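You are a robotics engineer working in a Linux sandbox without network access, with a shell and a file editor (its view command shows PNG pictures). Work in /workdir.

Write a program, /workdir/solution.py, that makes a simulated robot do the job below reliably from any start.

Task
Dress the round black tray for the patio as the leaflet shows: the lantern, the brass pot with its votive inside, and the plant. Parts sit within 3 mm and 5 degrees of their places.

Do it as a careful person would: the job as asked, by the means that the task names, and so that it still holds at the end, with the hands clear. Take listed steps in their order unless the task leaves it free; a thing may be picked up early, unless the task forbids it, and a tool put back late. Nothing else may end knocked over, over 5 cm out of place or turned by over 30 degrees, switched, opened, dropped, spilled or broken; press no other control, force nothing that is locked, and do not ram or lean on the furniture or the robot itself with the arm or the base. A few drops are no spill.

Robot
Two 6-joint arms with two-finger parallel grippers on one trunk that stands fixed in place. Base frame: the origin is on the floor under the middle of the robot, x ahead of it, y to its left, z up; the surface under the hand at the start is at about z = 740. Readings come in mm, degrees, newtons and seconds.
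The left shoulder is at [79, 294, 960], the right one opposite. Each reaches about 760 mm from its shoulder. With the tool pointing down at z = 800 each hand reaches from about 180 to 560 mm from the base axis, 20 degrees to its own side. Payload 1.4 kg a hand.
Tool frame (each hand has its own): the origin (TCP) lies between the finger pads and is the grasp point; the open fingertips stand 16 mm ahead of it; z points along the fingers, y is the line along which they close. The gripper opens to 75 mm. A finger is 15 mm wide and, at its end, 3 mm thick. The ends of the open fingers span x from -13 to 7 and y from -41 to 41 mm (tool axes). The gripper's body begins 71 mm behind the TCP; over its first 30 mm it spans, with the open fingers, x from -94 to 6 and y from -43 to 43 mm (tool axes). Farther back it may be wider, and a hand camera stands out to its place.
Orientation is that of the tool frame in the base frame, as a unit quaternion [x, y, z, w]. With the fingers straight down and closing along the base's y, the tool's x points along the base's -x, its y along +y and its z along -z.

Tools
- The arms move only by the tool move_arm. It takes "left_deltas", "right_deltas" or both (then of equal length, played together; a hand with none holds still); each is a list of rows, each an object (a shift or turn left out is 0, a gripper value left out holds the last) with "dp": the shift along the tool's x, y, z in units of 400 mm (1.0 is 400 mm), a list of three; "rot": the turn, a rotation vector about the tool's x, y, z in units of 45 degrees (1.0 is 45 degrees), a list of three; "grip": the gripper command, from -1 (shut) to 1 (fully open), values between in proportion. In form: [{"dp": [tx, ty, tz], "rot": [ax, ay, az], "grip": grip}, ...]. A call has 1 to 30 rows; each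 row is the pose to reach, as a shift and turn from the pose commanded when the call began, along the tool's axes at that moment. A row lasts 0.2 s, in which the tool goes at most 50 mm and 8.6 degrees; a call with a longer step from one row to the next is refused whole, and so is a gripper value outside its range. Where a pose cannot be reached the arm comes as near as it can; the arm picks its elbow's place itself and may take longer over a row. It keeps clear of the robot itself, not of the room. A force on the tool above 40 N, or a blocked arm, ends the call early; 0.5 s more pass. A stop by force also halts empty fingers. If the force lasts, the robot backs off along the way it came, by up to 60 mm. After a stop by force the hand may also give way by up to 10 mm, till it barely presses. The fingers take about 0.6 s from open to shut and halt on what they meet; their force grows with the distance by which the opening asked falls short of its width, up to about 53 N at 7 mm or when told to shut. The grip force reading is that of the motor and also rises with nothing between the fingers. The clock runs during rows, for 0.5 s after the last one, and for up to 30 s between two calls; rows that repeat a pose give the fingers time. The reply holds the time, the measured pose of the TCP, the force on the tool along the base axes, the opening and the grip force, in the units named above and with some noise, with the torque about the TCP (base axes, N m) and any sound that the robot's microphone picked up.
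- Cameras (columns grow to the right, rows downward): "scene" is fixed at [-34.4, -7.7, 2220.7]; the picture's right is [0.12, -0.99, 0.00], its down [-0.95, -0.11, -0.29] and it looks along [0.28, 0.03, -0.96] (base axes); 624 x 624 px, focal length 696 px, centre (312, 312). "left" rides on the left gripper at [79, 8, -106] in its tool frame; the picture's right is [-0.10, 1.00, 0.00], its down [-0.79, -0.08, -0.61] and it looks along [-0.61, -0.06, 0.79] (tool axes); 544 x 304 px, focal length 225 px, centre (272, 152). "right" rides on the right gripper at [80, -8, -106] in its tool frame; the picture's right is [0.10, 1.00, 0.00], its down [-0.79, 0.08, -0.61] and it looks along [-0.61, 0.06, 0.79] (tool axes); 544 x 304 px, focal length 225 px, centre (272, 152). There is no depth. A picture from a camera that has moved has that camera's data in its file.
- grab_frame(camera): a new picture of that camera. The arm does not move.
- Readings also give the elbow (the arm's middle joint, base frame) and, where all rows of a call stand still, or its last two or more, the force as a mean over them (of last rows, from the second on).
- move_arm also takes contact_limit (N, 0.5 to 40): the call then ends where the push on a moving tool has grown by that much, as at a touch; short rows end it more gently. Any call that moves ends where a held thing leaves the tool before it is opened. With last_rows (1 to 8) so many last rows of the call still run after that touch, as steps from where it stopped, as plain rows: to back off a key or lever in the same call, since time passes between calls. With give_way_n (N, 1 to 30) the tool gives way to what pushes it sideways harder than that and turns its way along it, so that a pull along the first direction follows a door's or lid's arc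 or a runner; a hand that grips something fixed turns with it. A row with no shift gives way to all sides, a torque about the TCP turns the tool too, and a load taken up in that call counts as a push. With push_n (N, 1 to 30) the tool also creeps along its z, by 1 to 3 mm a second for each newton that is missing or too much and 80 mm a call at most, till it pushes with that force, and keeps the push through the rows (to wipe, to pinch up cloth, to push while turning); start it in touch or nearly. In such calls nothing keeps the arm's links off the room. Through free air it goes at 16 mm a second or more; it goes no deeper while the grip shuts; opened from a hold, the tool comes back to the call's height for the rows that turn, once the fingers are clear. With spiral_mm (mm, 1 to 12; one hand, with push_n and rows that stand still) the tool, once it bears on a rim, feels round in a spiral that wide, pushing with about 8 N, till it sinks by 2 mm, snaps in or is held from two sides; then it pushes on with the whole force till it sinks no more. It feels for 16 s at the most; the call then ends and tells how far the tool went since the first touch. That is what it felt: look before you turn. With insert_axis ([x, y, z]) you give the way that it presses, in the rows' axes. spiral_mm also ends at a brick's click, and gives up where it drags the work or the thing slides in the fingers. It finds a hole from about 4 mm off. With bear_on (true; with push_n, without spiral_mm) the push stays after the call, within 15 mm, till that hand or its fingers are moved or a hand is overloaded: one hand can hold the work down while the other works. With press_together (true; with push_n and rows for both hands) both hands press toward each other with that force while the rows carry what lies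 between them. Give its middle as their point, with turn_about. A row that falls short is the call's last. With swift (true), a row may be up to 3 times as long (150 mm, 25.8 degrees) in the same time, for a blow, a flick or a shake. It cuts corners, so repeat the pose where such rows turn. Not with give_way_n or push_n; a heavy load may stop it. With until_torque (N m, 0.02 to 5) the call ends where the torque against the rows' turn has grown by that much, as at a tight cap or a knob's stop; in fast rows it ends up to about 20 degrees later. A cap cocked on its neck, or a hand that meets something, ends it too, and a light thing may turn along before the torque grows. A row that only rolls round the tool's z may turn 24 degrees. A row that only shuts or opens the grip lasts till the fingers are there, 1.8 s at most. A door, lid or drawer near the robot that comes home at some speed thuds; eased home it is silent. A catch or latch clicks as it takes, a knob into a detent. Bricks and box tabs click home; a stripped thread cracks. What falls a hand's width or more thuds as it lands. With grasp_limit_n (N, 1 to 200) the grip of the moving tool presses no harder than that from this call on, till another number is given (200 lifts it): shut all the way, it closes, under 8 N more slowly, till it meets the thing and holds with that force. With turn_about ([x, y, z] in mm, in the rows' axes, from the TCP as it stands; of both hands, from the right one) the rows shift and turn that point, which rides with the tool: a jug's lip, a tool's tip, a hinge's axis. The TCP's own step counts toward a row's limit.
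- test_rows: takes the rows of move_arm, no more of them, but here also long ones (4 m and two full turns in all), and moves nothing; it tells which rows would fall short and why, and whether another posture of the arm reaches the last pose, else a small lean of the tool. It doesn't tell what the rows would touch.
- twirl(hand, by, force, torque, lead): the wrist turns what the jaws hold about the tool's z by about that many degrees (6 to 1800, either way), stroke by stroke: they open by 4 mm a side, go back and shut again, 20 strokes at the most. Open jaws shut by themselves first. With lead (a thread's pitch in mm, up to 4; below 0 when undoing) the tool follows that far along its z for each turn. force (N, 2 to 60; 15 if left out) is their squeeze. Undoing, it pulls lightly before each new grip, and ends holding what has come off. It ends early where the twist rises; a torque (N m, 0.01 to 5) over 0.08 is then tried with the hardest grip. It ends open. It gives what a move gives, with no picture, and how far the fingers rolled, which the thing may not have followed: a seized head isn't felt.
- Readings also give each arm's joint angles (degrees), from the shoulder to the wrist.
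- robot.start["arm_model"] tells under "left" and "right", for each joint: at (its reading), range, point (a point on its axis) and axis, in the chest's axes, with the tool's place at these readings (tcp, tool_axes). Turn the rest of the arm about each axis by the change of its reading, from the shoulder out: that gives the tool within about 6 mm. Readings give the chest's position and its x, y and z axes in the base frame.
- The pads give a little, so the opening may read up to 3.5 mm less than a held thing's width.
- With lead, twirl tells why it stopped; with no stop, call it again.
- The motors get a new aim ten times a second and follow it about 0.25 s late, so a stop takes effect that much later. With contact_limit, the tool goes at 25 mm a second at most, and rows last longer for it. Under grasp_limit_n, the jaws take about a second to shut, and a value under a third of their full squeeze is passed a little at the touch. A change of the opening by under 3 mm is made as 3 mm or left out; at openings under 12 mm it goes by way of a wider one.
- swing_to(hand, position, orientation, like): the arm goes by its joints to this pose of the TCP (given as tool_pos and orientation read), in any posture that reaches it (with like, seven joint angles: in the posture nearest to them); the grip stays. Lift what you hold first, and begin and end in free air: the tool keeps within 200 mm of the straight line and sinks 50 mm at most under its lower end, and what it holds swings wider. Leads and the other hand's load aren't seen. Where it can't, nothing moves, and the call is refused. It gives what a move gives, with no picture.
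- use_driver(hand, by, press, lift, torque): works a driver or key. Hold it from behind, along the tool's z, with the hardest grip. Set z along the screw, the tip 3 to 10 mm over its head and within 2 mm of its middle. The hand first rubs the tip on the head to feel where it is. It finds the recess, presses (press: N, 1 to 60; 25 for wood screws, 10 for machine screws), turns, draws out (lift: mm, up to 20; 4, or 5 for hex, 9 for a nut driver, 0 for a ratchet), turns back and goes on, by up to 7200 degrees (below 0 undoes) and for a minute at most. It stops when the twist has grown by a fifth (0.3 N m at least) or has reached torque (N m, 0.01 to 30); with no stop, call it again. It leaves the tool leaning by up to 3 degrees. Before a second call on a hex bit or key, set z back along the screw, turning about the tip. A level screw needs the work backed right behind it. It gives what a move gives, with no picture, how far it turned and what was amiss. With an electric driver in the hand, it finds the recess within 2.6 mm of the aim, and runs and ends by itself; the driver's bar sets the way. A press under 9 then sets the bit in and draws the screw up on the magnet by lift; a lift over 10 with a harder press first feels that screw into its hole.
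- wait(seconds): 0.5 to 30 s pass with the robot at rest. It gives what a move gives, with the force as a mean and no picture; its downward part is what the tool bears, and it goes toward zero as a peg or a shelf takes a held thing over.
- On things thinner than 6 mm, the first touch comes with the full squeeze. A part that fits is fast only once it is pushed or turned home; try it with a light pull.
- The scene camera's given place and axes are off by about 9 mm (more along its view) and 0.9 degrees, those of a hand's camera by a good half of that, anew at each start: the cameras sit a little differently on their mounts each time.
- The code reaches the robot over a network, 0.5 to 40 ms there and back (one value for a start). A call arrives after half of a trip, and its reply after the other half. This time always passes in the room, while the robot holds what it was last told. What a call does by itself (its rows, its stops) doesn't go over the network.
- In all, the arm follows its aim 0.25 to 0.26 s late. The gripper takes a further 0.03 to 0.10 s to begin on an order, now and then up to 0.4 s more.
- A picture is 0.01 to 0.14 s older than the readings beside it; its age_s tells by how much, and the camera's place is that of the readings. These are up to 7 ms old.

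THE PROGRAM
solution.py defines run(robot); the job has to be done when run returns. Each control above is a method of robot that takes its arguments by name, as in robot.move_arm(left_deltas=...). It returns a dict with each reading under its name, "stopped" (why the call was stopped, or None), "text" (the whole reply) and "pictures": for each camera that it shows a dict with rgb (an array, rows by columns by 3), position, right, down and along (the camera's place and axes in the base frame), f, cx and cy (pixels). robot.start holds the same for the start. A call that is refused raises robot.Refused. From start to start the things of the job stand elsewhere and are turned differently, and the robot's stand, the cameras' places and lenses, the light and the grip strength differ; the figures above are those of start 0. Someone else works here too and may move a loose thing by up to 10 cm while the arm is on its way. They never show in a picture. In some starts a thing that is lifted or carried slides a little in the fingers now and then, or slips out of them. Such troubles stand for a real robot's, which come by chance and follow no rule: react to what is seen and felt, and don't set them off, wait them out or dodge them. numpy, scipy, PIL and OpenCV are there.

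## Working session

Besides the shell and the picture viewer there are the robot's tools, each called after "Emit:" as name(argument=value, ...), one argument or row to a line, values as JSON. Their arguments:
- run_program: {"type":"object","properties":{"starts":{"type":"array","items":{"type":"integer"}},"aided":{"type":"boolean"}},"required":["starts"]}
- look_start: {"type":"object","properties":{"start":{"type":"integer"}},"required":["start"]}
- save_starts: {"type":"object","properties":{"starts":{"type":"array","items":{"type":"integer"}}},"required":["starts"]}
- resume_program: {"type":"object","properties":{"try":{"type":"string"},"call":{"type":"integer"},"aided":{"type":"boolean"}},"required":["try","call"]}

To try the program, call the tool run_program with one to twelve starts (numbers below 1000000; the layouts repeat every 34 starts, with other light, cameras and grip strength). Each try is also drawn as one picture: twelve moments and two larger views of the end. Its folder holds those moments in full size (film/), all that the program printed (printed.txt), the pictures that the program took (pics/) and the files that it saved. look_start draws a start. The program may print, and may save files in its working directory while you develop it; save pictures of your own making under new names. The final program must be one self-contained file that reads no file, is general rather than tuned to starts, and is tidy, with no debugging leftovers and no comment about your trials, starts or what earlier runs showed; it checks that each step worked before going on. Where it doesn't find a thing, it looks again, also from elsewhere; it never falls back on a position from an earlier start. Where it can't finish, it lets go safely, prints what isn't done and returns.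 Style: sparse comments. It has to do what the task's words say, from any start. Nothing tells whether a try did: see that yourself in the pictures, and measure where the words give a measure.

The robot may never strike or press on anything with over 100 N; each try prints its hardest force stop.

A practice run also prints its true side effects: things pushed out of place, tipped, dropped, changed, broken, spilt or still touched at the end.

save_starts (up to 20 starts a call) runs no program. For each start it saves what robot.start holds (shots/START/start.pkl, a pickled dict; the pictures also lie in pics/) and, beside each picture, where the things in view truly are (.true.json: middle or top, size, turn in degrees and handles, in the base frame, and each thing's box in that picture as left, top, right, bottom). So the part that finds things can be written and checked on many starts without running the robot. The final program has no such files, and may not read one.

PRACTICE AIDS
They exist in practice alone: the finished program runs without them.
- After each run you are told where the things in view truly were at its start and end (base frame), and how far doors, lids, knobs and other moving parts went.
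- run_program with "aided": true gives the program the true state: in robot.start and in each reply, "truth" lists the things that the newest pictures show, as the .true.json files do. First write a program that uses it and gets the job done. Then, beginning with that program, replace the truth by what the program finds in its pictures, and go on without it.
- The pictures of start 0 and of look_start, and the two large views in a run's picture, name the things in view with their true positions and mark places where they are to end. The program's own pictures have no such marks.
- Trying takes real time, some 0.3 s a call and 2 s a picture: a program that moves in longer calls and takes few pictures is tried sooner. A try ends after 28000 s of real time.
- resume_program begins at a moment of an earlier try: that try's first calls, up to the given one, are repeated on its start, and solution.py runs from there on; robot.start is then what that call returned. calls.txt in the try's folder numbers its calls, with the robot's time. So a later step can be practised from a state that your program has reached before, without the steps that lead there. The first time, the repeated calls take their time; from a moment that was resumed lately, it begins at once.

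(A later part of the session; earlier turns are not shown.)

```bash
cd /workdir && cat src/e_scene*
```

```text
# ---------------------------------------------------------------- the scene

SLIDES = (.8, (1, 1, 3), 2), (.8, (2, 2, 13), 3), (.5, (7, 7, 9), 10)
SHOVES = (.62, (5, 5, .3), (.3, .3, 4)), (.62, (12, 12, 1), (1, 1, 10))
SPRIG_RESTS = (23, [0]), (63, [0]), (45, [-20, 20, 40]), (107, [90]), (130, [0, 30, 60])
SPRIG_PROBES = np.array(
    [(r, z, 0) for r, z in ((0, 72), (0, 86), (0, 101), (0, 116), (0, 130), (12, 85), (-12, 85), (13, 102), (-13, 102), (11, 119), (-11, 119))]
    + [(0, z, 1) for z in (4, 12, 20, 28, 36, 44, 52)]
    + [(r, z, 2) for r, z in ((28, 85), (-28, 85), (28, 115), (-28, 115), (0, 145), (14, 141), (-14, 141))]
    + [(r, z, 3) for r, z in ((0, -6), (9, 15), (-9, 15), (9, 35), (-9, 35), (12, 54), (-12, 54))], float)
SLAB = Shape([(-152, 0), (152, 0), (152, 68), (-152, 68)], depth=1040), shift(z=829)
PROP = Shape([(0, 0), (193, 0), (134, 265)], depth=250)
BOARD = np.array([(20, -210, 40), (20, 210, 40), (134, 210, 265), (134, -210, 265)], float)
TRUNK = Shape([(-130, 0), (50, 0), (50, 550), (-130, 550)], depth=280), shift(z=890)


class Scene:
    """All that is known about the arms and the things, and the ways to learn more by looking."""

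    def __init__(self, robot):
        self.robot, self.belief = robot, Belief()
        self.left, self.right = self.arms = [Arm(self, name) for name in ('left', 'right')]
        self.parts = {name: Thing(self.belief, name) for name in SHAPES if name not in ('hand', 'sprig')}
        self.sprigs = [Thing(self.belief, 'sprig') for _ in HOLES]
        self.tray, self.planter, self.leaflet, self.block = (self.parts[name] for name in ('tray', 'planter', 'leaflet', 'block'))
        self.wood, self.setbacks = {}, 0
        self.random = np.random.default_rng(0)

    def known(self):
        return [thing for thing in [*self.parts.values(), *self.sprigs] if thing.T is not None]

    def bodies(self, ignore=()):
        """Shapes and poses of the things and of the robot's stand."""
        things = [thing for thing in self.known() if thing not in ignore]
        return [(thing.shape, thing.pose()) for thing in things] + [(PROP, self.leaflet.T)] * (self.leaflet in things) + [SLAB]

    def other(self, arm):
        return self.right if arm is self.left else self.left

    def look(self, arm, *first):
        """Takes a picture and refines all estimates by it."""
        picture = self.robot.grab_frame(camera=arm.name)['pictures'][arm.name]
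        axes = Rotation.from_matrix(np.transpose([picture[k] for k in ('right', 'down', 'along')])).as_matrix()
        arm.moved(joints_for(arm.shoulder, pose(axes, picture['position']) @ inverse(arm.mount)))
        view = View(picture['rgb'], arm)
        dbg_view(self, view, 'before', first)
        if arm.hand_looks < 4 and arm.width > OPEN - 1 and not arm.held:
            self.see_hand(view)
        view.mask_hand()
        view.mask_arm(self.other(arm))
        eye = arm.camera()[:3, 3]
        rest = sorted(self.known(), key=lambda thing: norm(thing.spot() - eye) / thing.shape.radius ** .5)
        for thing in [*first, *(thing for thing in rest if thing not in first)]:
            self.track(view, thing, thing in first or thing.missed > 0)
        view.camera, view.q, view.lash = arm.camera(), arm.q, arm.lash
        dbg_view(self, view, 'after', first)
        return view

    def absorb(self, fit, relative, blur):
        H = np.linalg.solve(np.eye(6) + fit.H * blur ** 2, fit.H)

        def measure():
            T, J = relative()
            return gap(fit.T, T) + fit.rest, J

        self.belief.fuse(measure, H)

    def rest(self, thing, host, spot, play):
        """Takes into account that a thing stands flat on a spot of its host, within some play."""
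        def measure():
            left = np.r_[spot() - thing.spot(), np.cross(thing.pose()[:3, 2], [0, 0, 1])]
            return left, thing.jacobian() - lever(thing.spot() - host.spot()) @ host.jacobian() * [[1], [1], [1], [0], [0], [0]]

        self.belief.fuse(measure, np.diag(sigmas((play, play, .6), (.3, .3, 1e3)) ** -2))

    def see_hand(self, view):
        arm = view.arm

        def relative():
            lens, J = arm.lens(), np.zeros((6, len(self.belief.P)))
            J[:, arm.index[LENS]] = -both(lens).T @ lever(-lens[:3, 3])
            return inverse(lens), J

        T, J = relative()
        fit = view.fit(SHAPES['hand'], T, J @ self.belief.P @ J.T)
        dbg('hand', arm.name, fit and (fit.count, round(fit.match, 2)))
        if fit and fit.match > .6:
            self.absorb(fit, relative, sigmas(.25, .25))
            arm.hand_looks += 1

    def relative(self, arm, thing):
        """A thing's pose as an arm's camera sees it, and how that depends on the estimates."""
        camera = arm.camera()
        return inverse(camera) @ thing.pose(), both(camera).T @ (thing.jacobian() - arm.jacobian(thing.spot(), True))

    def in_front(self, arm, thing):
        back = inverse(arm.camera())
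        return [(shape, back @ T) for shape, T in self.bodies([thing])]

    def covered(self, thing):
        """Whether a part as wide as it stands or hangs close over it, and shades its edges."""
        offsets = [other.spot() - thing.spot() for other in self.parts.values()
                   if other is not thing and other.T is not None and -8 < other.shape.radius - thing.shape.radius < 40]
        return not thing.holder and any(norm(off[:2]) < 20 and -2 < off[Z] < thing.shape.height + 12 for off in offsets)

    def track(self, view, thing, follow=False):
        """Refines the estimates by one thing's outline. follow: also if it has moved a little."""
        arm = view.arm
        T, J = self.relative(arm, thing)
        if norm(T[:3, 3]) > 700 or not len(view.visible(thing.shape, T)):
            return None
        S, others = J @ self.belief.P @ J.T, self.in_front(arm, thing)
        fit, moved = view.fit(thing.shape, T, S, others, thing.shaded), None
        axes = both(arm.camera())
        for content, *slip in (SLIDES if thing.holder else SHOVES) if follow and fit and fit.count >= 24 else ():
            if fit.match < content / (1 + (thing is self.tray)):
                again = view.fit(thing.shape, T, S + axes.T @ thing.spread(*slip) @ axes, others, thing.shaded)
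                if again and again.match > max(.6, fit.match + (1 - content) / 2 + 3 / fit.count) and again.count > .7 * fit.count:
                    dbg('moved', thing.name, fit.match, again.match, gap(again.T, fit.T) / sigmas(1, 1))
                    fit, moved = again, slip
        for slide in (-8, 8, -16, 16) if follow and thing.shape.tip and fit and fit.count >= 20 and fit.match < .8 else ():
            slip = 4 * abs(thing.pose()[:3, 2]), 0
            again = view.fit(thing.shape, T @ shift(z=slide), S + axes.T @ thing.spread(*slip) @ axes, others)
            if again and again.match > max(.87, fit.match + .12 + 2 / fit.count) and again.count > .9 * fit.count:
                dbg('moved along', slide, fit.count, fit.match, again.count, again.match, gap(again.T, fit.T) / sigmas(1, 1))
                fit, moved = again, (4 * slip[0] + 1, 1)
        if moved:
            thing.loosen(*moved)
        view.fits[thing] = fit
        if fit and fit.match > .45:
            self.absorb(fit, lambda: self.relative(arm, thing), sigmas((.2, .2, .4), .35))
            thing.missed = 0
        elif fit and fit.count >= 30 and fit.match < .25 and not self.covered(thing):
            thing.missed += 1
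        return fit

    def revisit(self, views, thing):
        """Tracks a newly found thing in earlier pictures."""
        for view in views:
            arm = view.arm
            now = arm.q, arm.lash
            arm.moved(view.q)
            arm.lash = view.lash
            self.track(view, thing)
            view.camera = arm.camera()
            arm.moved(now[0])
            arm.lash = now[1]

    def colours(self, view):
        if not hasattr(view, 'masks'):
            view.masks = view.colours(self.wood.get(view.arm, 235 * WOOD))
        return view.masks

    def learn_wood(self, views):
        """The table's colour in an arm's camera, taken from around the tray."""
        found = []
        for view in views:
            ring = carry(inverse(view.camera), self.tray.spot() + circle(185, 0, np.arange(0, 6.28, .02)))
            found.extend(sample(view.rgb, pixels(ring))[view.shows(ring)])
            vars(view).pop('masks', None)
        found = np.array(found, float)
        self.wood[views[0].arm] = np.median(found[found[:, 0] > 1.4 * found[:, 2]], axis=0)

    def candidates(self, views, shape, xs, ys, z, yaws, blur, lying):
        """The likeliest poses of a shape on a grid of places, best first."""
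        x, y = grid(xs, ys)
        spots = np.c_[x, y, z + 0 * x]
        posture, marks, eye = np.eye(4), shape.paint, np.array([200., 0, 400] if yaws is None else [0, 0, 500.])
        if lying:
            posture, marks = shape.on_side, [(.6 * shape.radius, shape.radius, marks[0][2])]
            eye = np.array([-2 * shape.height, 0, shape.height / 2])
        painted, seen = np.zeros((2, len(marks) or 1, len(x)))
        for view, (k, (r, height, colour)) in itertools.product(views, enumerate(marks)):
            ring = circle(r, height, np.arange(8) * np.pi / 4)
            points = carry(inverse(view.camera), spots[:, None] + ring)
            seen[k] += view.shows(points).mean(1)
            painted[k] += (sample(self.colours(view)[colour], pixels(points), cv2.INTER_NEAREST) * (points[..., Z] > 25)).mean(1)
        paint = (painted / (seen + .15) + .05).prod(0) ** (1 / len(painted)) if marks else 1 + 0 * x
        for thing in self.known():
            if thing.name not in ('tray', 'sprig') and not thing.holder and (z == TABLE or lying):
                paint *= thing.shape.distance(carry(inverse(thing.T), spots + [0, 0, 2])) > max(shape.radius - 25, 8 if lying else -9)
        chosen = np.argsort(-paint)[:min((paint > .25).sum(), 2000 if lying else 16000)]
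        sums, edges = np.zeros((2, len(chosen), 1 if yaws is None else len(yaws))), shape.sketch(eye)
        for view, k in itertools.product(views, range(sums.shape[2])):
            sight = view.camera[:3, 3] - spots[chosen]
            facing = np.arctan2(sight[:, Y], sight[:, X]) if yaws is None else yaws[k]
            poses = inverse(view.camera) @ shift(*spots[chosen].T) @ spin(Z, facing) @ posture
            ahead = (abs(pixels(poses[:, :3, 3]) - CENTRE) < CENTRE + shape.span * FOCAL / 150).all(1) | (shape.span > 150)
            if ahead.any():
                sums[:, ahead, k] += np.clip(400 / norm(sight[ahead], axis=1), 0, 1) ** 2 * view.score(edges, poses[ahead], blur)
        scores, found = sums[0] / (sums[1] + .4) * paint[chosen, None], []
        for i in np.argsort(-scores.max(1)):
            if all(norm(spots[chosen[i]] - T[:3, 3]) > 20 for T in found):
                found.append(shift(*spots[chosen[i]]) @ spin(Z, 0 if yaws is None else yaws[scores[i].argmax()]))
                dbg('  cand', spots[chosen[i]], round(scores[i].max(), 2), round(paint[chosen[i]], 2), level=2)
                if len(found) == 4:
                    break
        return [T @ spin(Z, half_turn) @ posture for T in found for half_turn in (0, np.pi)[:1 + lying]]

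    def turn_planter(self, views, T):
        """The planter's pose, turned so that its holes lie on those in the pictures."""
        poses = T @ spin(Z, np.arange(0, 90, 3) * RAD)
        dots = np.vstack([hole + circle(r, 0, np.arange(8) * np.pi / 4) for hole in HOLES for r in (3, 6)])
        total = 0
        for view in views:
            points = carry(inverse(view.camera) @ poses, dots)
            light = view.lab[..., 0]
            rough = abs(cv2.GaussianBlur(light, (0, 0), .6) - cv2.GaussianBlur(light, (0, 0), 2.5))
            clear = ~SHAPES['planter'].hides(carry(poses, dots).reshape(-1, 3) - T[:3, 3], view.camera[:3, 3] - T[:3, 3], 6., 3.)
            total = total + (np.minimum(sample(rough, pixels(points)), 8) * view.shows(points) * clear.reshape(len(poses), -1)).sum(1)
        return poses[np.argmax(total)]

    def find(self, thing, views, z=TABLE, near=None, reach=170, lying=False, lean=0.):
        """Searches pictures for a thing: standing, leaning by about so many degrees or lying. True if it was found."""
        xs, ys, yaws, blur, doubt = np.arange(130, 860, 4.), np.arange(-660, 720, 4.), None, 1.5, 5
        if lying:
            yaws, blur = np.arange(0, 180, 12) * RAD, 2
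        elif thing is self.tray:
            xs, ys, blur, doubt = np.arange(200, 640, 8.), np.arange(-260, 340, 8.), 4, 20
        elif thing is self.leaflet:
            x, y, _ = self.tray.spot()
            xs, ys, yaws, blur = x + np.arange(160, 330, 5.), y + np.arange(-240, 240, 7.), np.arange(-18, 19, 2) * RAD, 2
        elif thing.name == 'block':
            yaws, blur = np.arange(0, 90, 9) * RAD, 2
        if near is not None:
            xs, ys = xs[abs(xs - near[X]) < reach], ys[abs(ys - near[Y]) < reach]
        thing.T, thing.holder, best = None, None, (0, None)
        sigma = sigmas((doubt, doubt, doubt / 2 + lean / 2), (doubt / 8 + lean, doubt / 8 + lean, 3 + 4 * lying))
        for T in self.candidates(views, thing.shape, xs, ys, z, yaws, blur, lying):
            if thing is self.planter and not lying:
                T = self.turn_planter(views, T)
            good, count = 0, 12
            for view in views:
                back = inverse(view.camera)
                S = both(back) * sigma ** 2 @ both(back).T
                others = [(shape, back @ there) for shape, there in self.bodies()]
                fit = norm((back @ T)[:3, 3]) < 700 and view.fit(thing.shape, back @ T, S, others)
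                if fit:
                    good, count = good + fit.match * fit.count, count + fit.count
            dbg('  try', thing.name, T[:3, 3], round(good / count, 2), count, level=2)
            merit = (good / count - .5) * (count if lying else 1)
            if merit > best[0] + .1 * (best[1] is not None):
                best = merit, T
        if best[1] is not None:
            thing.put(best[1], sigma if lying or lean else sigmas((doubt, doubt, .15), (.1, .1, 5 * (thing is not self.tray))))
            self.revisit(sorted(views, key=lambda view: norm(view.camera[:3, 3] - thing.spot())), thing)
        dbg('find', thing.name, thing.T is not None and thing.spot(), round(best[0], 2))
        return thing.T is not None

    def greenery(self, view):
        """How green each pixel is, and the height of what may hide a sprig there."""
        rgb = cv2.GaussianBlur(np.float32(view.rgb), (0, 0), .8) * np.float32(WOOD / self.wood[view.arm])
        red, green, blue = cv2.split(rgb)
        excess = (green - np.maximum(red, blue)) / (green + red + .03)
        cover = np.where(view.free > 0, 0, 2000).astype(np.float32)
        back = inverse(view.camera)
        for shape, T in self.bodies([self.tray, *self.sprigs]):
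            points = carry(T, subdivide(BOARD[[0, 1, 2, 3, 0]], 20) if shape is self.leaflet.shape else shape.skin)
            seen = carry(back, points)
            seen = seen[seen[:, Z] > 15]
            if len(seen) > 2 and shape is not PROP:
                inside = cv2.fillConvexPoly(np.zeros_like(view.free), cv2.convexHull(np.int32(pixels(seen))), 1)
                cover = np.maximum(cover, np.float32(inside * points[:, Z].max()))
                excess -= inside * (.08 * (shape is self.planter.shape) + (shape is self.leaflet.shape))
        return np.clip((excess - .03) / .09, 0, 1) * view.free, cover

    @staticmethod
    def sprig_shares(maps, middles, axes):
        """The green share of the leaves, the stem and beside each, given the leaves' middle and the way the top points."""
        total, weight = np.zeros((2, 4, len(middles)))
        for view, (green, cover) in maps:
            eye = view.camera[:3, 3]
            across = unit(np.cross(axes, eye - middles))
            points = middles[:, None] + SPRIG_PROBES[:, :1] * across[:, None] + (SPRIG_PROBES[:, 1:2] - LEAVES) * axes[:, None]
            seen = carry(inverse(view.camera), points)
            uv = pixels(seen)
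            value = sample(green, uv)
            counts = view.shows(seen) & ((value > .5) | (sample(cover, uv, cv2.INTER_NEAREST) < points[..., Z]))
            near = np.clip(400 / norm(eye - middles, axis=1), 0, 1.3) ** 2
            for k in range(4):
                group = SPRIG_PROBES[:, 2] == k
                total[k] += near * (value * counts)[:, group].mean(1)
                weight[k] += near * counts[:, group].mean(1)
        return total / (weight + .12)

    def leafy(self, view, sprig):
        T = sprig.pose()
        shares = self.sprig_shares([(view, self.greenery(view))], (T @ [0, 0, LEAVES, 1])[None, :3], T[None, :3, 2])
        dbg('leafy', shares[:, 0])
        return shares[0, 0] > .55

    def sprig_score(self, maps, middles, axes):
        """How well sprigs fit the pictures. One that does not lie flat on the table needs something to rest on."""
        leaves, stem, by_leaves, by_stem = self.sprig_shares(maps, middles, axes)
        points = middles + np.array([0, 40, 70, 95])[:, None, None] * -axes
        room = np.min([shape.distance(carry(inverse(T), points)) for shape, T in self.bodies([self.leaflet, *self.sprigs])], 0)
        propped = (room[0] < 30) | (room[1:].min(0) < 10)
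        raised = np.maximum(abs(middles[:, Z] - TABLE - 23), 80 * abs(axes[:, Z]))
        sunk = np.maximum(np.maximum(TABLE + 2 - points[3, :, Z], TABLE + 20 - points[0, :, Z]), np.minimum(16 - room[0], 20))
        return (leaves * (.6 + .6 * stem - .35 * by_stem - .3 * by_leaves)
                - np.clip(.015 * (raised - 3), 0, np.where(propped, .06, .4)) - .015 * np.maximum(sunk, 0))

    def socket(self, sprig, near):
        """Takes a sprig to stand in the hole of the block or the planter that is close to this point. False if there is none."""
        for host, holes in (self.block, SOCKETS), (self.planter, HOLES):
            for foot in holes - [0, 0, SPRIG_DEPTH] if host.T is not None else ():
                def spot():
                    return (host.pose() @ np.r_[foot, 1])[:3]

                if norm((spot() - near)[:2]) < 22:
                    sprig.put(shift(*spot()), sigmas(8, 3))
                    self.rest(sprig, host, spot, .7)
                    sprig.loosen(0, 2)
                    return True
        return False

    def find_sprigs(self, views, sprigs):
        """Searches pictures for these sprigs; those that do not show become unknown."""
        maps = [(view, self.greenery(view)) for view in views]
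        random = np.random.default_rng(0)
        x, y = grid(np.arange(130, 870, 7.), np.arange(-700, 330, 7.))

        def erase(sprig):
            for view, (green, cover) in maps:
                seen = carry(inverse(view.camera) @ sprig.pose(), sprig.shape.skin * [1.1, 1.1, 1])
                for part in (seen[sprig.shape.skin[:, Z] > 60], seen[sprig.shape.skin[:, Z] < 65]):
                    if part[:, Z].min() > 15:
                        hull = cv2.convexHull(np.int32(pixels(part)))
                        cv2.fillConvexPoly(green, hull, 0)
                        cv2.fillConvexPoly(cover, hull, 2000)

        def likeliest(height, rises):
            spots, total, weight = np.c_[x, y, TABLE + height + 0 * x], 0, .3
            for view, (green, cover) in maps:
                seen = carry(inverse(view.camera), spots)
                value = sample(cv2.blur(green, (7, 7)), pixels(seen))
                counts = view.shows(seen) & ((value > .4) | (sample(cover, pixels(seen), cv2.INTER_NEAREST) < spots[:, Z]))
                total, weight = total + value * counts, weight + counts
            heading, rise = grid(np.arange(0, 360, 8 if rises != [90] else 360) * RAD, np.array(rises) * RAD)
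            middles = spots[np.argsort(-total / weight)[:240]][random.permutation(240)[:150 // len(rises)]].repeat(len(rise), 0)
            axes = np.tile(circle(np.cos(rise), np.sin(rise), heading), (len(middles) // len(rise), 1))
            free = [1, 1, rises != [0]]
            for mm, share, keep in ((5, .12, 25), (3, .07, 10), (1.5, .03, 3)):
                best = np.argsort(-self.sprig_score(maps, middles, axes))[:keep].repeat(600 // keep)
                middles = middles[best] + random.normal(size=(len(best), 3)) * mm * free
                axes = unit(axes[best] + random.normal(size=(len(best), 3)) * share * free)
            scores = self.sprig_score(maps, middles, axes)
            return scores.max(), middles[scores.argmax()], axes[scores.argmax()]

        for sprig in self.sprigs:
            if sprig in sprigs:
                sprig.T = sprig.holder = None
            elif sprig.T is not None:
                erase(sprig)
        for sprig in sprigs:
            score, middle, axis = max((likeliest(*rest) for rest in SPRIG_RESTS), key=lambda found: found[0])
            dbg('sprig', middle - 32 * axis, axis, score)
            if score < .5:
                return
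            if axis[Z] < .9 or not self.socket(sprig, middle):
                sprig.put(along(axis, middle - LEAVES * axis), sigmas((4, 4, 2), (1.5, 1.5, 3)) if abs(axis[Z]) < .01 else sigmas(4, 3))
            self.revisit(views, sprig)
            erase(sprig)
```

```bash
cd /workdir && cat t123.py t124.py t122.py; cat ed.py
```

```text
# which sleeve pitches are feasible, per layout: take cost / seat cost
import sys
from t77 import *
np.set_printoptions(precision=1,suppress=True,linewidth=220)
rng=np.random.default_rng(int(sys.argv[1]))
for k in range(34):
    if k not in L or 'lattice sleeve' not in L[k]: continue
    job=make(k,rng,placed=False)
    for n in 'planter','pot','lantern base','votive','candle':
        s=job.seats[n];job.parts[n].T=shift(*s.spot());job.placed[job.parts[n]]=s
    th,seat,hold=job.parts['sleeve'],job.seats['sleeve'],HOLDS['sleeve'];o=[]
    for arm in job.arms:
        t={};s={};tot={}
        for g,dis in hold.grasps:
            p=int(round(np.arctan2(g[0,2],-g[2,2])/RAD))
            if p<16: continue
            a=job.take_cost(arm,th,hold,g).min();b=job.seat_cost(arm,th,seat,g)[1].min()
            t[p]=min(t.get(p,np.inf),a);s[p]=min(s.get(p,np.inf),b)
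        o.append(arm.name[0]+' take '+str(np.array(list(t.values())))+' seat '+str(np.array(list(s.values()))))
    print(k,th.spot()[:2].round(),seat.spot()[:2].round(),' | '.join(o).replace('inf','-').replace('  ',' '))
# how much of the held sleeve the own camera sees
import sys,glob,re;import numpy as np
sys.path[:0]=['dev'];import prog as P,harness as H
for run in '034_start304','034_start316','034_start329','033_start310','034_start311','034_start333','034_start312','033_start304':
    past=H.Past(run);L=open(past.dir+'/log.txt').read().split('\n');pitch=None;o=[]
    for i,l in enumerate(L):
        m=re.search(r'choose sleeve (\w+) \S+ pitch ([\d.]+)',l)
        if m: pitch=m[1][0]+m[2]
        m=re.match(r'\[(\d+)\] lifted sleeve',l)
        if m:
            job,arm,first=past.at(int(m[1]));th=job.parts['sleeve'];v=job.look(arm,th);f=v.fits.get(th)
            eye=P.inverse(th.pose())@arm.camera()[:,3]
            o.append((pitch,f and (f.count,round(f.match,2),round(f.edges[:,2].min())),'eye z',round(eye[2])))
    print(run,o)
# sleeve insertions: pitch, attempts, tilt error of the estimate, final centre error against the base
import sys,glob,re;import numpy as np
for d in sorted(sum((glob.glob(f'runs/{r}*') for r in sys.argv[1:]),[])):
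    try: L=open(d+'/log.txt').read().split('\n')
    except: continue
    pitch=None;on=False;out=[]
    for i,l in enumerate(L):
        m=re.search(r'choose sleeve (\w+) \S+ pitch ([\d.]+)',l)
        if m: pitch=m[1][0]+m[2]
        if 'lifted sleeve' in l: on=True;rows=[];n=0;eye=None
        if on:
            m=re.search(r'look \d+ (\w+) .*?slee:(\d+)/(\d+)',l)
            if m: eye=m[1][0];cnt=int(m[2]);mt=int(m[3])
            m=re.search(r'base true \[.*?\] t\d+ y\S+ err \[(.*?)\].*sleeve true \[.*?\] t(\d+) y\S+ err \[(.*?)\] t([\d.]+)',l)
            if m and eye: rows.append((eye==pitch[0],np.hypot(*(np.array(m[3].split(),float)-np.array(m[1].split(),float))[:2]),int(m[2])-float(m[4]),cnt,mt))
            if 'placed sleeve' in l or 'TROUBLE' in l:
                on=False;r=np.array(rows)
                if len(r):
                    own=r[r[:,0]==1];oth=r[r[:,0]==0]
                    print(d[5:],pitch,'n',len(own),'own off %.1f tilt err %.1f cnt %d match %d'%tuple(own[:,1:].mean(0)),'| other off %.1f tilt err %.1f cnt %d match %d'%tuple(oth[:,1:].mean(0)) if len(oth) else '','' if 'placed' in l else l[l.index('(')+1:][:40])
def sub(f,a,b):
    import glob
    f=glob.glob(f'/workdir/src/{f}_*.py')[0] if len(f)==1 else f
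    s=open(f).read();assert s.count(a)==1,(f,s.count(a),a);open(f,'w').write(s.replace(a,b))
```

```bash
cd /workdir && cat src/c_arm*
```

```text
# ---------------------------------------------------------------- arms

MOUNTS = {'left': (-28.441, -31.367, 91.766), 'right': (-30.581, -27.72, 81.083)}
ZERO, WOBBLE, LASH, FLEX, FOOT, LENS = (slice(6 * k, 6 * k + 6) for k in range(6))
WOBBLE_SIZE = np.array([.06, .06, .07, .12, .12, .1]) * RAD
STIFFNESS = np.array([80., 80, 80, 10, 10, 10])
FINGER_CUTS = ((16, -4.5, 6, 2.5), (9, -10, 7.5, 3), (1, -17, 8, 3.8), (-8, -23, 9, 5), (-17, -29, 9.5, 6.3),
               (-28, -36, 10.5, 10), (-40, -48, 11.5, 14), (-52, -68, 12.5, 18), (-62, -94, 14, 18))
FINGER_DOTS = np.array([(x, y, z) for z, back, front, thick in FINGER_CUTS
                        for x in np.linspace(back, front, int((front - back) / 22) + 2) for y in (0, thick)])
BODY_BALLS = np.array([(x, y, -76, 15) for x in (-76, -44, -8) for y in (-30, 0, 30)]
                      + [(-44, 0, z, 33) for z in (-100, -130, -160, -185)] + [(-80, 0, -100, 16)]
                      + [(x, 0, -118, 10) for x in (5, 25, 45, 62)] + [(85, 0, -115, 26)], float)
HAND_RADII = np.r_[BODY_BALLS[:, 3], np.zeros(2 * len(FINGER_DOTS))]


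def hand_dots(opening):
    finger = FINGER_DOTS + [0, opening / 2, 0]
    return np.vstack([BODY_BALLS[:, :3], finger, finger * [1, -1, 1]])


class Friction:
    """Learns how far each joint's command has to lead the joint."""

    def __init__(self):
        self.x = np.r_[np.zeros(6), .33, .45, .3, 1, 1, 1, 0, -.03, -.04, 0, -.5, 0, 0, .125, .16, .35, .1, 0, 0]
        self.P = np.diag(np.r_[[.12] * 6, .08, [.15] * 5, 0, .02, .02, .2, .3, 0, 0, .025, .025, .2, .2, 0, 0] ** 2)

    @staticmethod
    def terms(way, torque, per_kg):
        diagonal = [np.eye(6) * v[..., None] for v in (1 + 0 * way, way, torque, way * abs(torque))]
        return np.concatenate(diagonal + [-(per_kg / STIFFNESS / RAD)[..., None]], -1)

    def expect_load(self, kg):
        self.x[-1] = kg
        self.P[-1] = self.P[:, -1] = 0
        self.P[-1, -1] = (kg / 4) ** 2

    def learn(self, terms, lead, travel):
        self.P[:6, :6] += np.diag(np.full(6, .02 ** 2 + .07 ** 2 * min(travel, 1)))
        noise = .17 ** 2 + (lead - terms @ self.x) ** 2 / 6
        gain = self.P @ terms.T @ np.linalg.inv(terms @ self.P @ terms.T + np.diag(noise))
        self.x += gain @ (lead - terms @ self.x)
        self.P -= gain @ terms @ self.P


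class Arm:
    """One arm: where it truly is, and moves that make up for its friction."""

    def __init__(self, job, name):
        self.job, self.name, self.side = job, name, 1 if name == 'left' else -1
        self.shoulder = np.array([60., 300. * self.side, 960.])
        self.error = np.zeros(36)
        self.error[LASH] = np.array([-.17, -.07, -.03, -.07, -.09, -.08]) * RAD
        self.error[FLEX] = np.array([0, .07, .05, .7, 1., 0]) * RAD
        self.error[FOOT] = sigmas((9, 0, -3), (0, -1, 0))
        self.index = job.belief.add(self, np.r_[
            np.array([.8, .8, .8, 2.5, 1.5, 1.5]) * RAD, WOBBLE_SIZE, np.full(6, .05 * RAD),
            np.array([0, .06, .08, .3, .4, 0]) * RAD, sigmas((7, 2, 3), (.4, .6, 0)), sigmas((4.5, 3, 6), .45)])
        start = job.robot.start
        self.q = self.command = self.reading(start)
        self.width, self.opening = start[name + '_width'], OPEN
        camera = np.r_[start['pictures'][name]['position'], 1]
        self.mount = pose(turn(np.array(MOUNTS[name]) * RAD), (inverse(chain(self.shoulder, self.q)[0]) @ camera)[:3])
        self.lash = np.zeros(6)
        self.friction = Friction()
        self.held = self.hold = None
        self.hand_looks = 0

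    def nudge(self, step):
        self.error += step

    def reading(self, reply):
        a, s = reply[self.name + '_joint angles'], -self.side
        q = np.array([s * a[0], a[1], a[3], a[4], s * (90 - a[5]), s * a[6]]) * RAD
        T, points, axes = chain(self.shoulder, q)
        J = np.cross(axes, T[:3, 3] - points).T
        return q + J.T @ np.linalg.solve(J @ J.T + 30 ** 2 * 20 * np.eye(3), reply[self.name + '_tool_pos'] - T[:3, 3])

    def torques(self, q):
        T, points, axes = chain(self.shoulder, q)
        spot = self.held.T @ [0, 0, self.held.shape.height / 2, 1] if self.held else np.array([0, 0, 0, 1.])
        per_kg = load_lever(points, axes, (T @ spot)[..., :3])
        return own_weight(points, axes) + (self.held.shape.kg if self.held else 0) * per_kg, per_kg

    def slack(self, q, lash):
        e = self.error
        return e[ZERO] + e[WOBBLE] + e[LASH] * lash + e[FLEX] * self.torques(q)[0]

    def footing(self):
        return nudged(shift(*self.shoulder), self.error[FOOT]) @ shift(*-self.shoulder)

    def links(self, q, lash=0.):
        T, points, axes = chain(self.shoulder, q + self.slack(q, lash))
        foot = self.footing()
        return foot @ T, carry(foot, points), axes @ foot[:3, :3].T

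    def balls(self, q, opening):
        """Centres and radii of balls that cover the links and the hand, and the tool's pose."""
        T, points, axes = self.links(q)
        links = [points[..., k, :] * (1 - f) + points[..., k + 1, :] * f
                 for k, steps in ((1, (.45, .7)), (2, (0, .2, .4, .6, .8)), (3, (0,))) for f in steps]
        links.append(points[..., 4, :] + 55 * axes[..., 4, :])
        radii = np.r_[np.full(len(links) - 1, 46.), 38, HAND_RADII]
        return np.concatenate([np.stack(links, -2), carry(T, hand_dots(opening))], -2), radii, T

    def tool(self):
        return self.links(self.q, self.lash)[0]

    def lens(self):
        return nudged(self.mount, self.error[LENS])

    def camera(self):
        return self.tool() @ self.lens()

    def solve(self, T, lash=0.):
        """The readings at which the tool truly has these poses."""
        bent = joints_for(self.shoulder, inverse(self.footing()) @ T)
        return bent - self.slack(bent - self.slack(bent, lash), lash)

    def jacobian(self, spot, with_lens=False):
        """How a spot that rides on the tool, or on the camera, depends on all estimates."""
        T, points, axes = self.links(self.q, self.lash)
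        joints = np.c_[np.cross(axes, spot - points), axes].T
        lens = lever(spot - (T @ self.lens())[:3, 3]) @ both(T) * with_lens
        J = np.zeros((6, len(self.job.belief.P)))
        J[:, self.index] = np.hstack([joints, joints, joints * self.lash, joints * self.torques(self.q)[0],
                                      lever(spot - points[0]), lens])
        return J

    def moved(self, q, via=()):
        """Follows the play in the joints to a new reading, and lets the local calibration fade."""
        for step in np.diff([self.q, *via, q], axis=0):
            self.lash = np.clip(self.lash + step / (.2 * RAD), -1, 1)
        keep = np.exp(-norm(q - self.q) / (35 * RAD))
        P, index = self.job.belief.P, self.index[WOBBLE]
        P[index] *= keep
        P[:, index] *= keep
        self.job.belief.loosen(index, WOBBLE_SIZE * np.sqrt(1 - keep ** 2))
        self.error[WOBBLE] *= keep
        self.q = q

    def send(self, commands, opening=None, **limits):
        """Plays joint commands, one to a row. False if the robot cut them short."""
        if opening is not None:
            self.opening = opening
        commands = np.clip(commands, LOW - 2.2 * RAD, HIGH + 2.2 * RAD)
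        for first in range(0, len(commands), 30):
            part = commands[first:first + 30]
            steps = inverse(chain(self.shoulder, self.command)[0]) @ chain(self.shoulder, part)[0]
            turns = Rotation.from_matrix(steps[:, :3, :3]).as_rotvec() / (45 * RAD)
            rows = [{'dp': (T[:3, 3] / 400).tolist(), 'rot': w.tolist(), 'grip': 2 * self.opening / OPEN - 1}
                    for T, w in zip(steps, turns)]
            try:
                self.reply = self.job.robot.move_arm(**{self.name + '_deltas': rows}, **limits)
            except self.job.robot.Refused as refusal:
                raise Trouble(f'a move of the {self.name} arm was refused') from refusal
            self.command, self.width = part[-1], self.reply[self.name + '_width']
            short = any('out of reach' in key for key in self.reply)
            if short or self.reply['stopped']:
                dbg('CUT', self.name, self.reply['stopped'], [k for k in self.reply if 'reach' in k])
                for arm in self.job.arms if self.reply['stopped'] else [self]:
                    arm.command = arm.reading(self.reply)
                return False
        return True

    def play(self, path, opening=None, touching=False, hold=1):
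        """Follows joint readings, one to a row, with the commands leading by the friction."""
        path = np.vstack([self.q, path])
        steps = np.diff(path, axis=0)
        way = np.sign(steps) * (abs(steps).sum(0) > .08 * RAD)
        way = np.vstack([way[:1], way])
        for k in range(1, len(way)):
            way[k] = np.where(abs(steps[k - 1]) > .003 * RAD, way[k], way[k - 1])
        commands = path + Friction.terms(way, *self.torques(path)) @ self.friction.x * RAD
        rows = [self.command]
        for u in commands:
            size = gap(*chain(self.shoulder, np.array([u, rows[-1]]))[0])
            n = int(max(norm(size[:3]) / 46, norm(size[3:]) / (8 * RAD))) + 1
            rows.extend(np.linspace(rows[-1], u, n + 1)[1:])
        done = self.send(rows[1:] + rows[-1:] * hold, opening)
        q = self.reading(self.reply)
        run = np.where(np.logical_and.accumulate((way[1:] == way[-1])[::-1])[::-1], steps, 0).sum(0)
        ran = way[-1] * (run + q - path[-1]) > .15 * RAD
        self.moved(q, [q - run - q + path[-1]] if done and len(steps) > 1 and (abs(run - steps.sum(0)) > .1 * RAD).any() else ())
        if not done:
            if not self.reply['stopped']:
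                self.command = q + commands[-1] - path[-1]  # a move that falls short keeps its lead
            raise Trouble(f'the {self.name} arm was stopped')
        if not touching:
            terms = Friction.terms(way[-1], *self.torques(q))
            self.friction.learn(terms[ran], (self.command - q)[ran] / RAD, norm(path[-1] - path[0]))
        dbg('play', self.name[0], len(rows), 'q', q / RAD, 'err', (q - path[-1]) / RAD, 'way', way[-1].astype(int), level=2)

    def travel(self, legs, speed=40., opening=None, touching=False):
        """Runs along legs of closely spaced joint readings, easing in and out of each."""
        path = []
        for leg in legs:
            T = chain(self.shoulder, leg)[0]
            length = np.maximum(norm(np.diff(T[:, :3, 3], axis=0), axis=1), norm(np.diff(leg, axis=0), axis=1) * 330)
            way = np.r_[0, np.cumsum(length + 1e-9)]
            pace = np.minimum(np.arange(int(way[-1] / speed) + 3) + 1, 3.)
            f = np.cumsum(np.minimum(pace, pace[::-1]))
            path.append(np.column_stack([np.interp(f / f[-1] * way[-1], way, joint) for joint in leg.T]))
        self.play(np.vstack(path), opening, touching)

    def glide(self, goal, speed=2.5, touching=False):
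        """A slow straight move that ends as exactly at a tool pose as the joints allow."""
        start, end = self.tool(), self.solve(goal, self.lash)
        end = self.solve(goal, np.clip(self.lash + (end - self.q) / (.2 * RAD), -1, 1))
        step = gap(goal, start)
        f = np.linspace(0, 1, int(np.clip(max(norm(step[:3]), 200 * norm(step[3:])) / speed, 3, 26)) + 1)[:, None]
        path = self.solve(nudged(start, f * step))
        if not np.isfinite(path).all() or not within(end, -2 * RAD):
            raise Trouble(f'the {self.name} arm cannot reach that far')
        self.play((path + (1 - f) * (self.q - path[0]) + f * (end - path[-1]))[1:], touching=touching)

    def grips(self):
        return self.hold.least < self.width < self.hold.width + 9

    def grip(self, opening, newtons=200):
        """Sets the fingers, with the joints relaxed to the middle of their friction."""
        rest = self.q + Friction.terms(np.zeros(6), *self.torques(self.q)) @ self.friction.x * RAD
        done = self.send(np.linspace(self.command, rest, 3)[[1, 2, 2, 2, 2, 2]], opening, grasp_limit_n=newtons)
        for _ in range(8 * (opening == 0)):
            before = self.width
            done = done and self.send(np.array([rest] * 3))
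            if before - self.width < .4:
                break
        self.moved(self.reading(self.reply))
        if not done:
            raise Trouble(f'the {self.name} hand was stopped')
```

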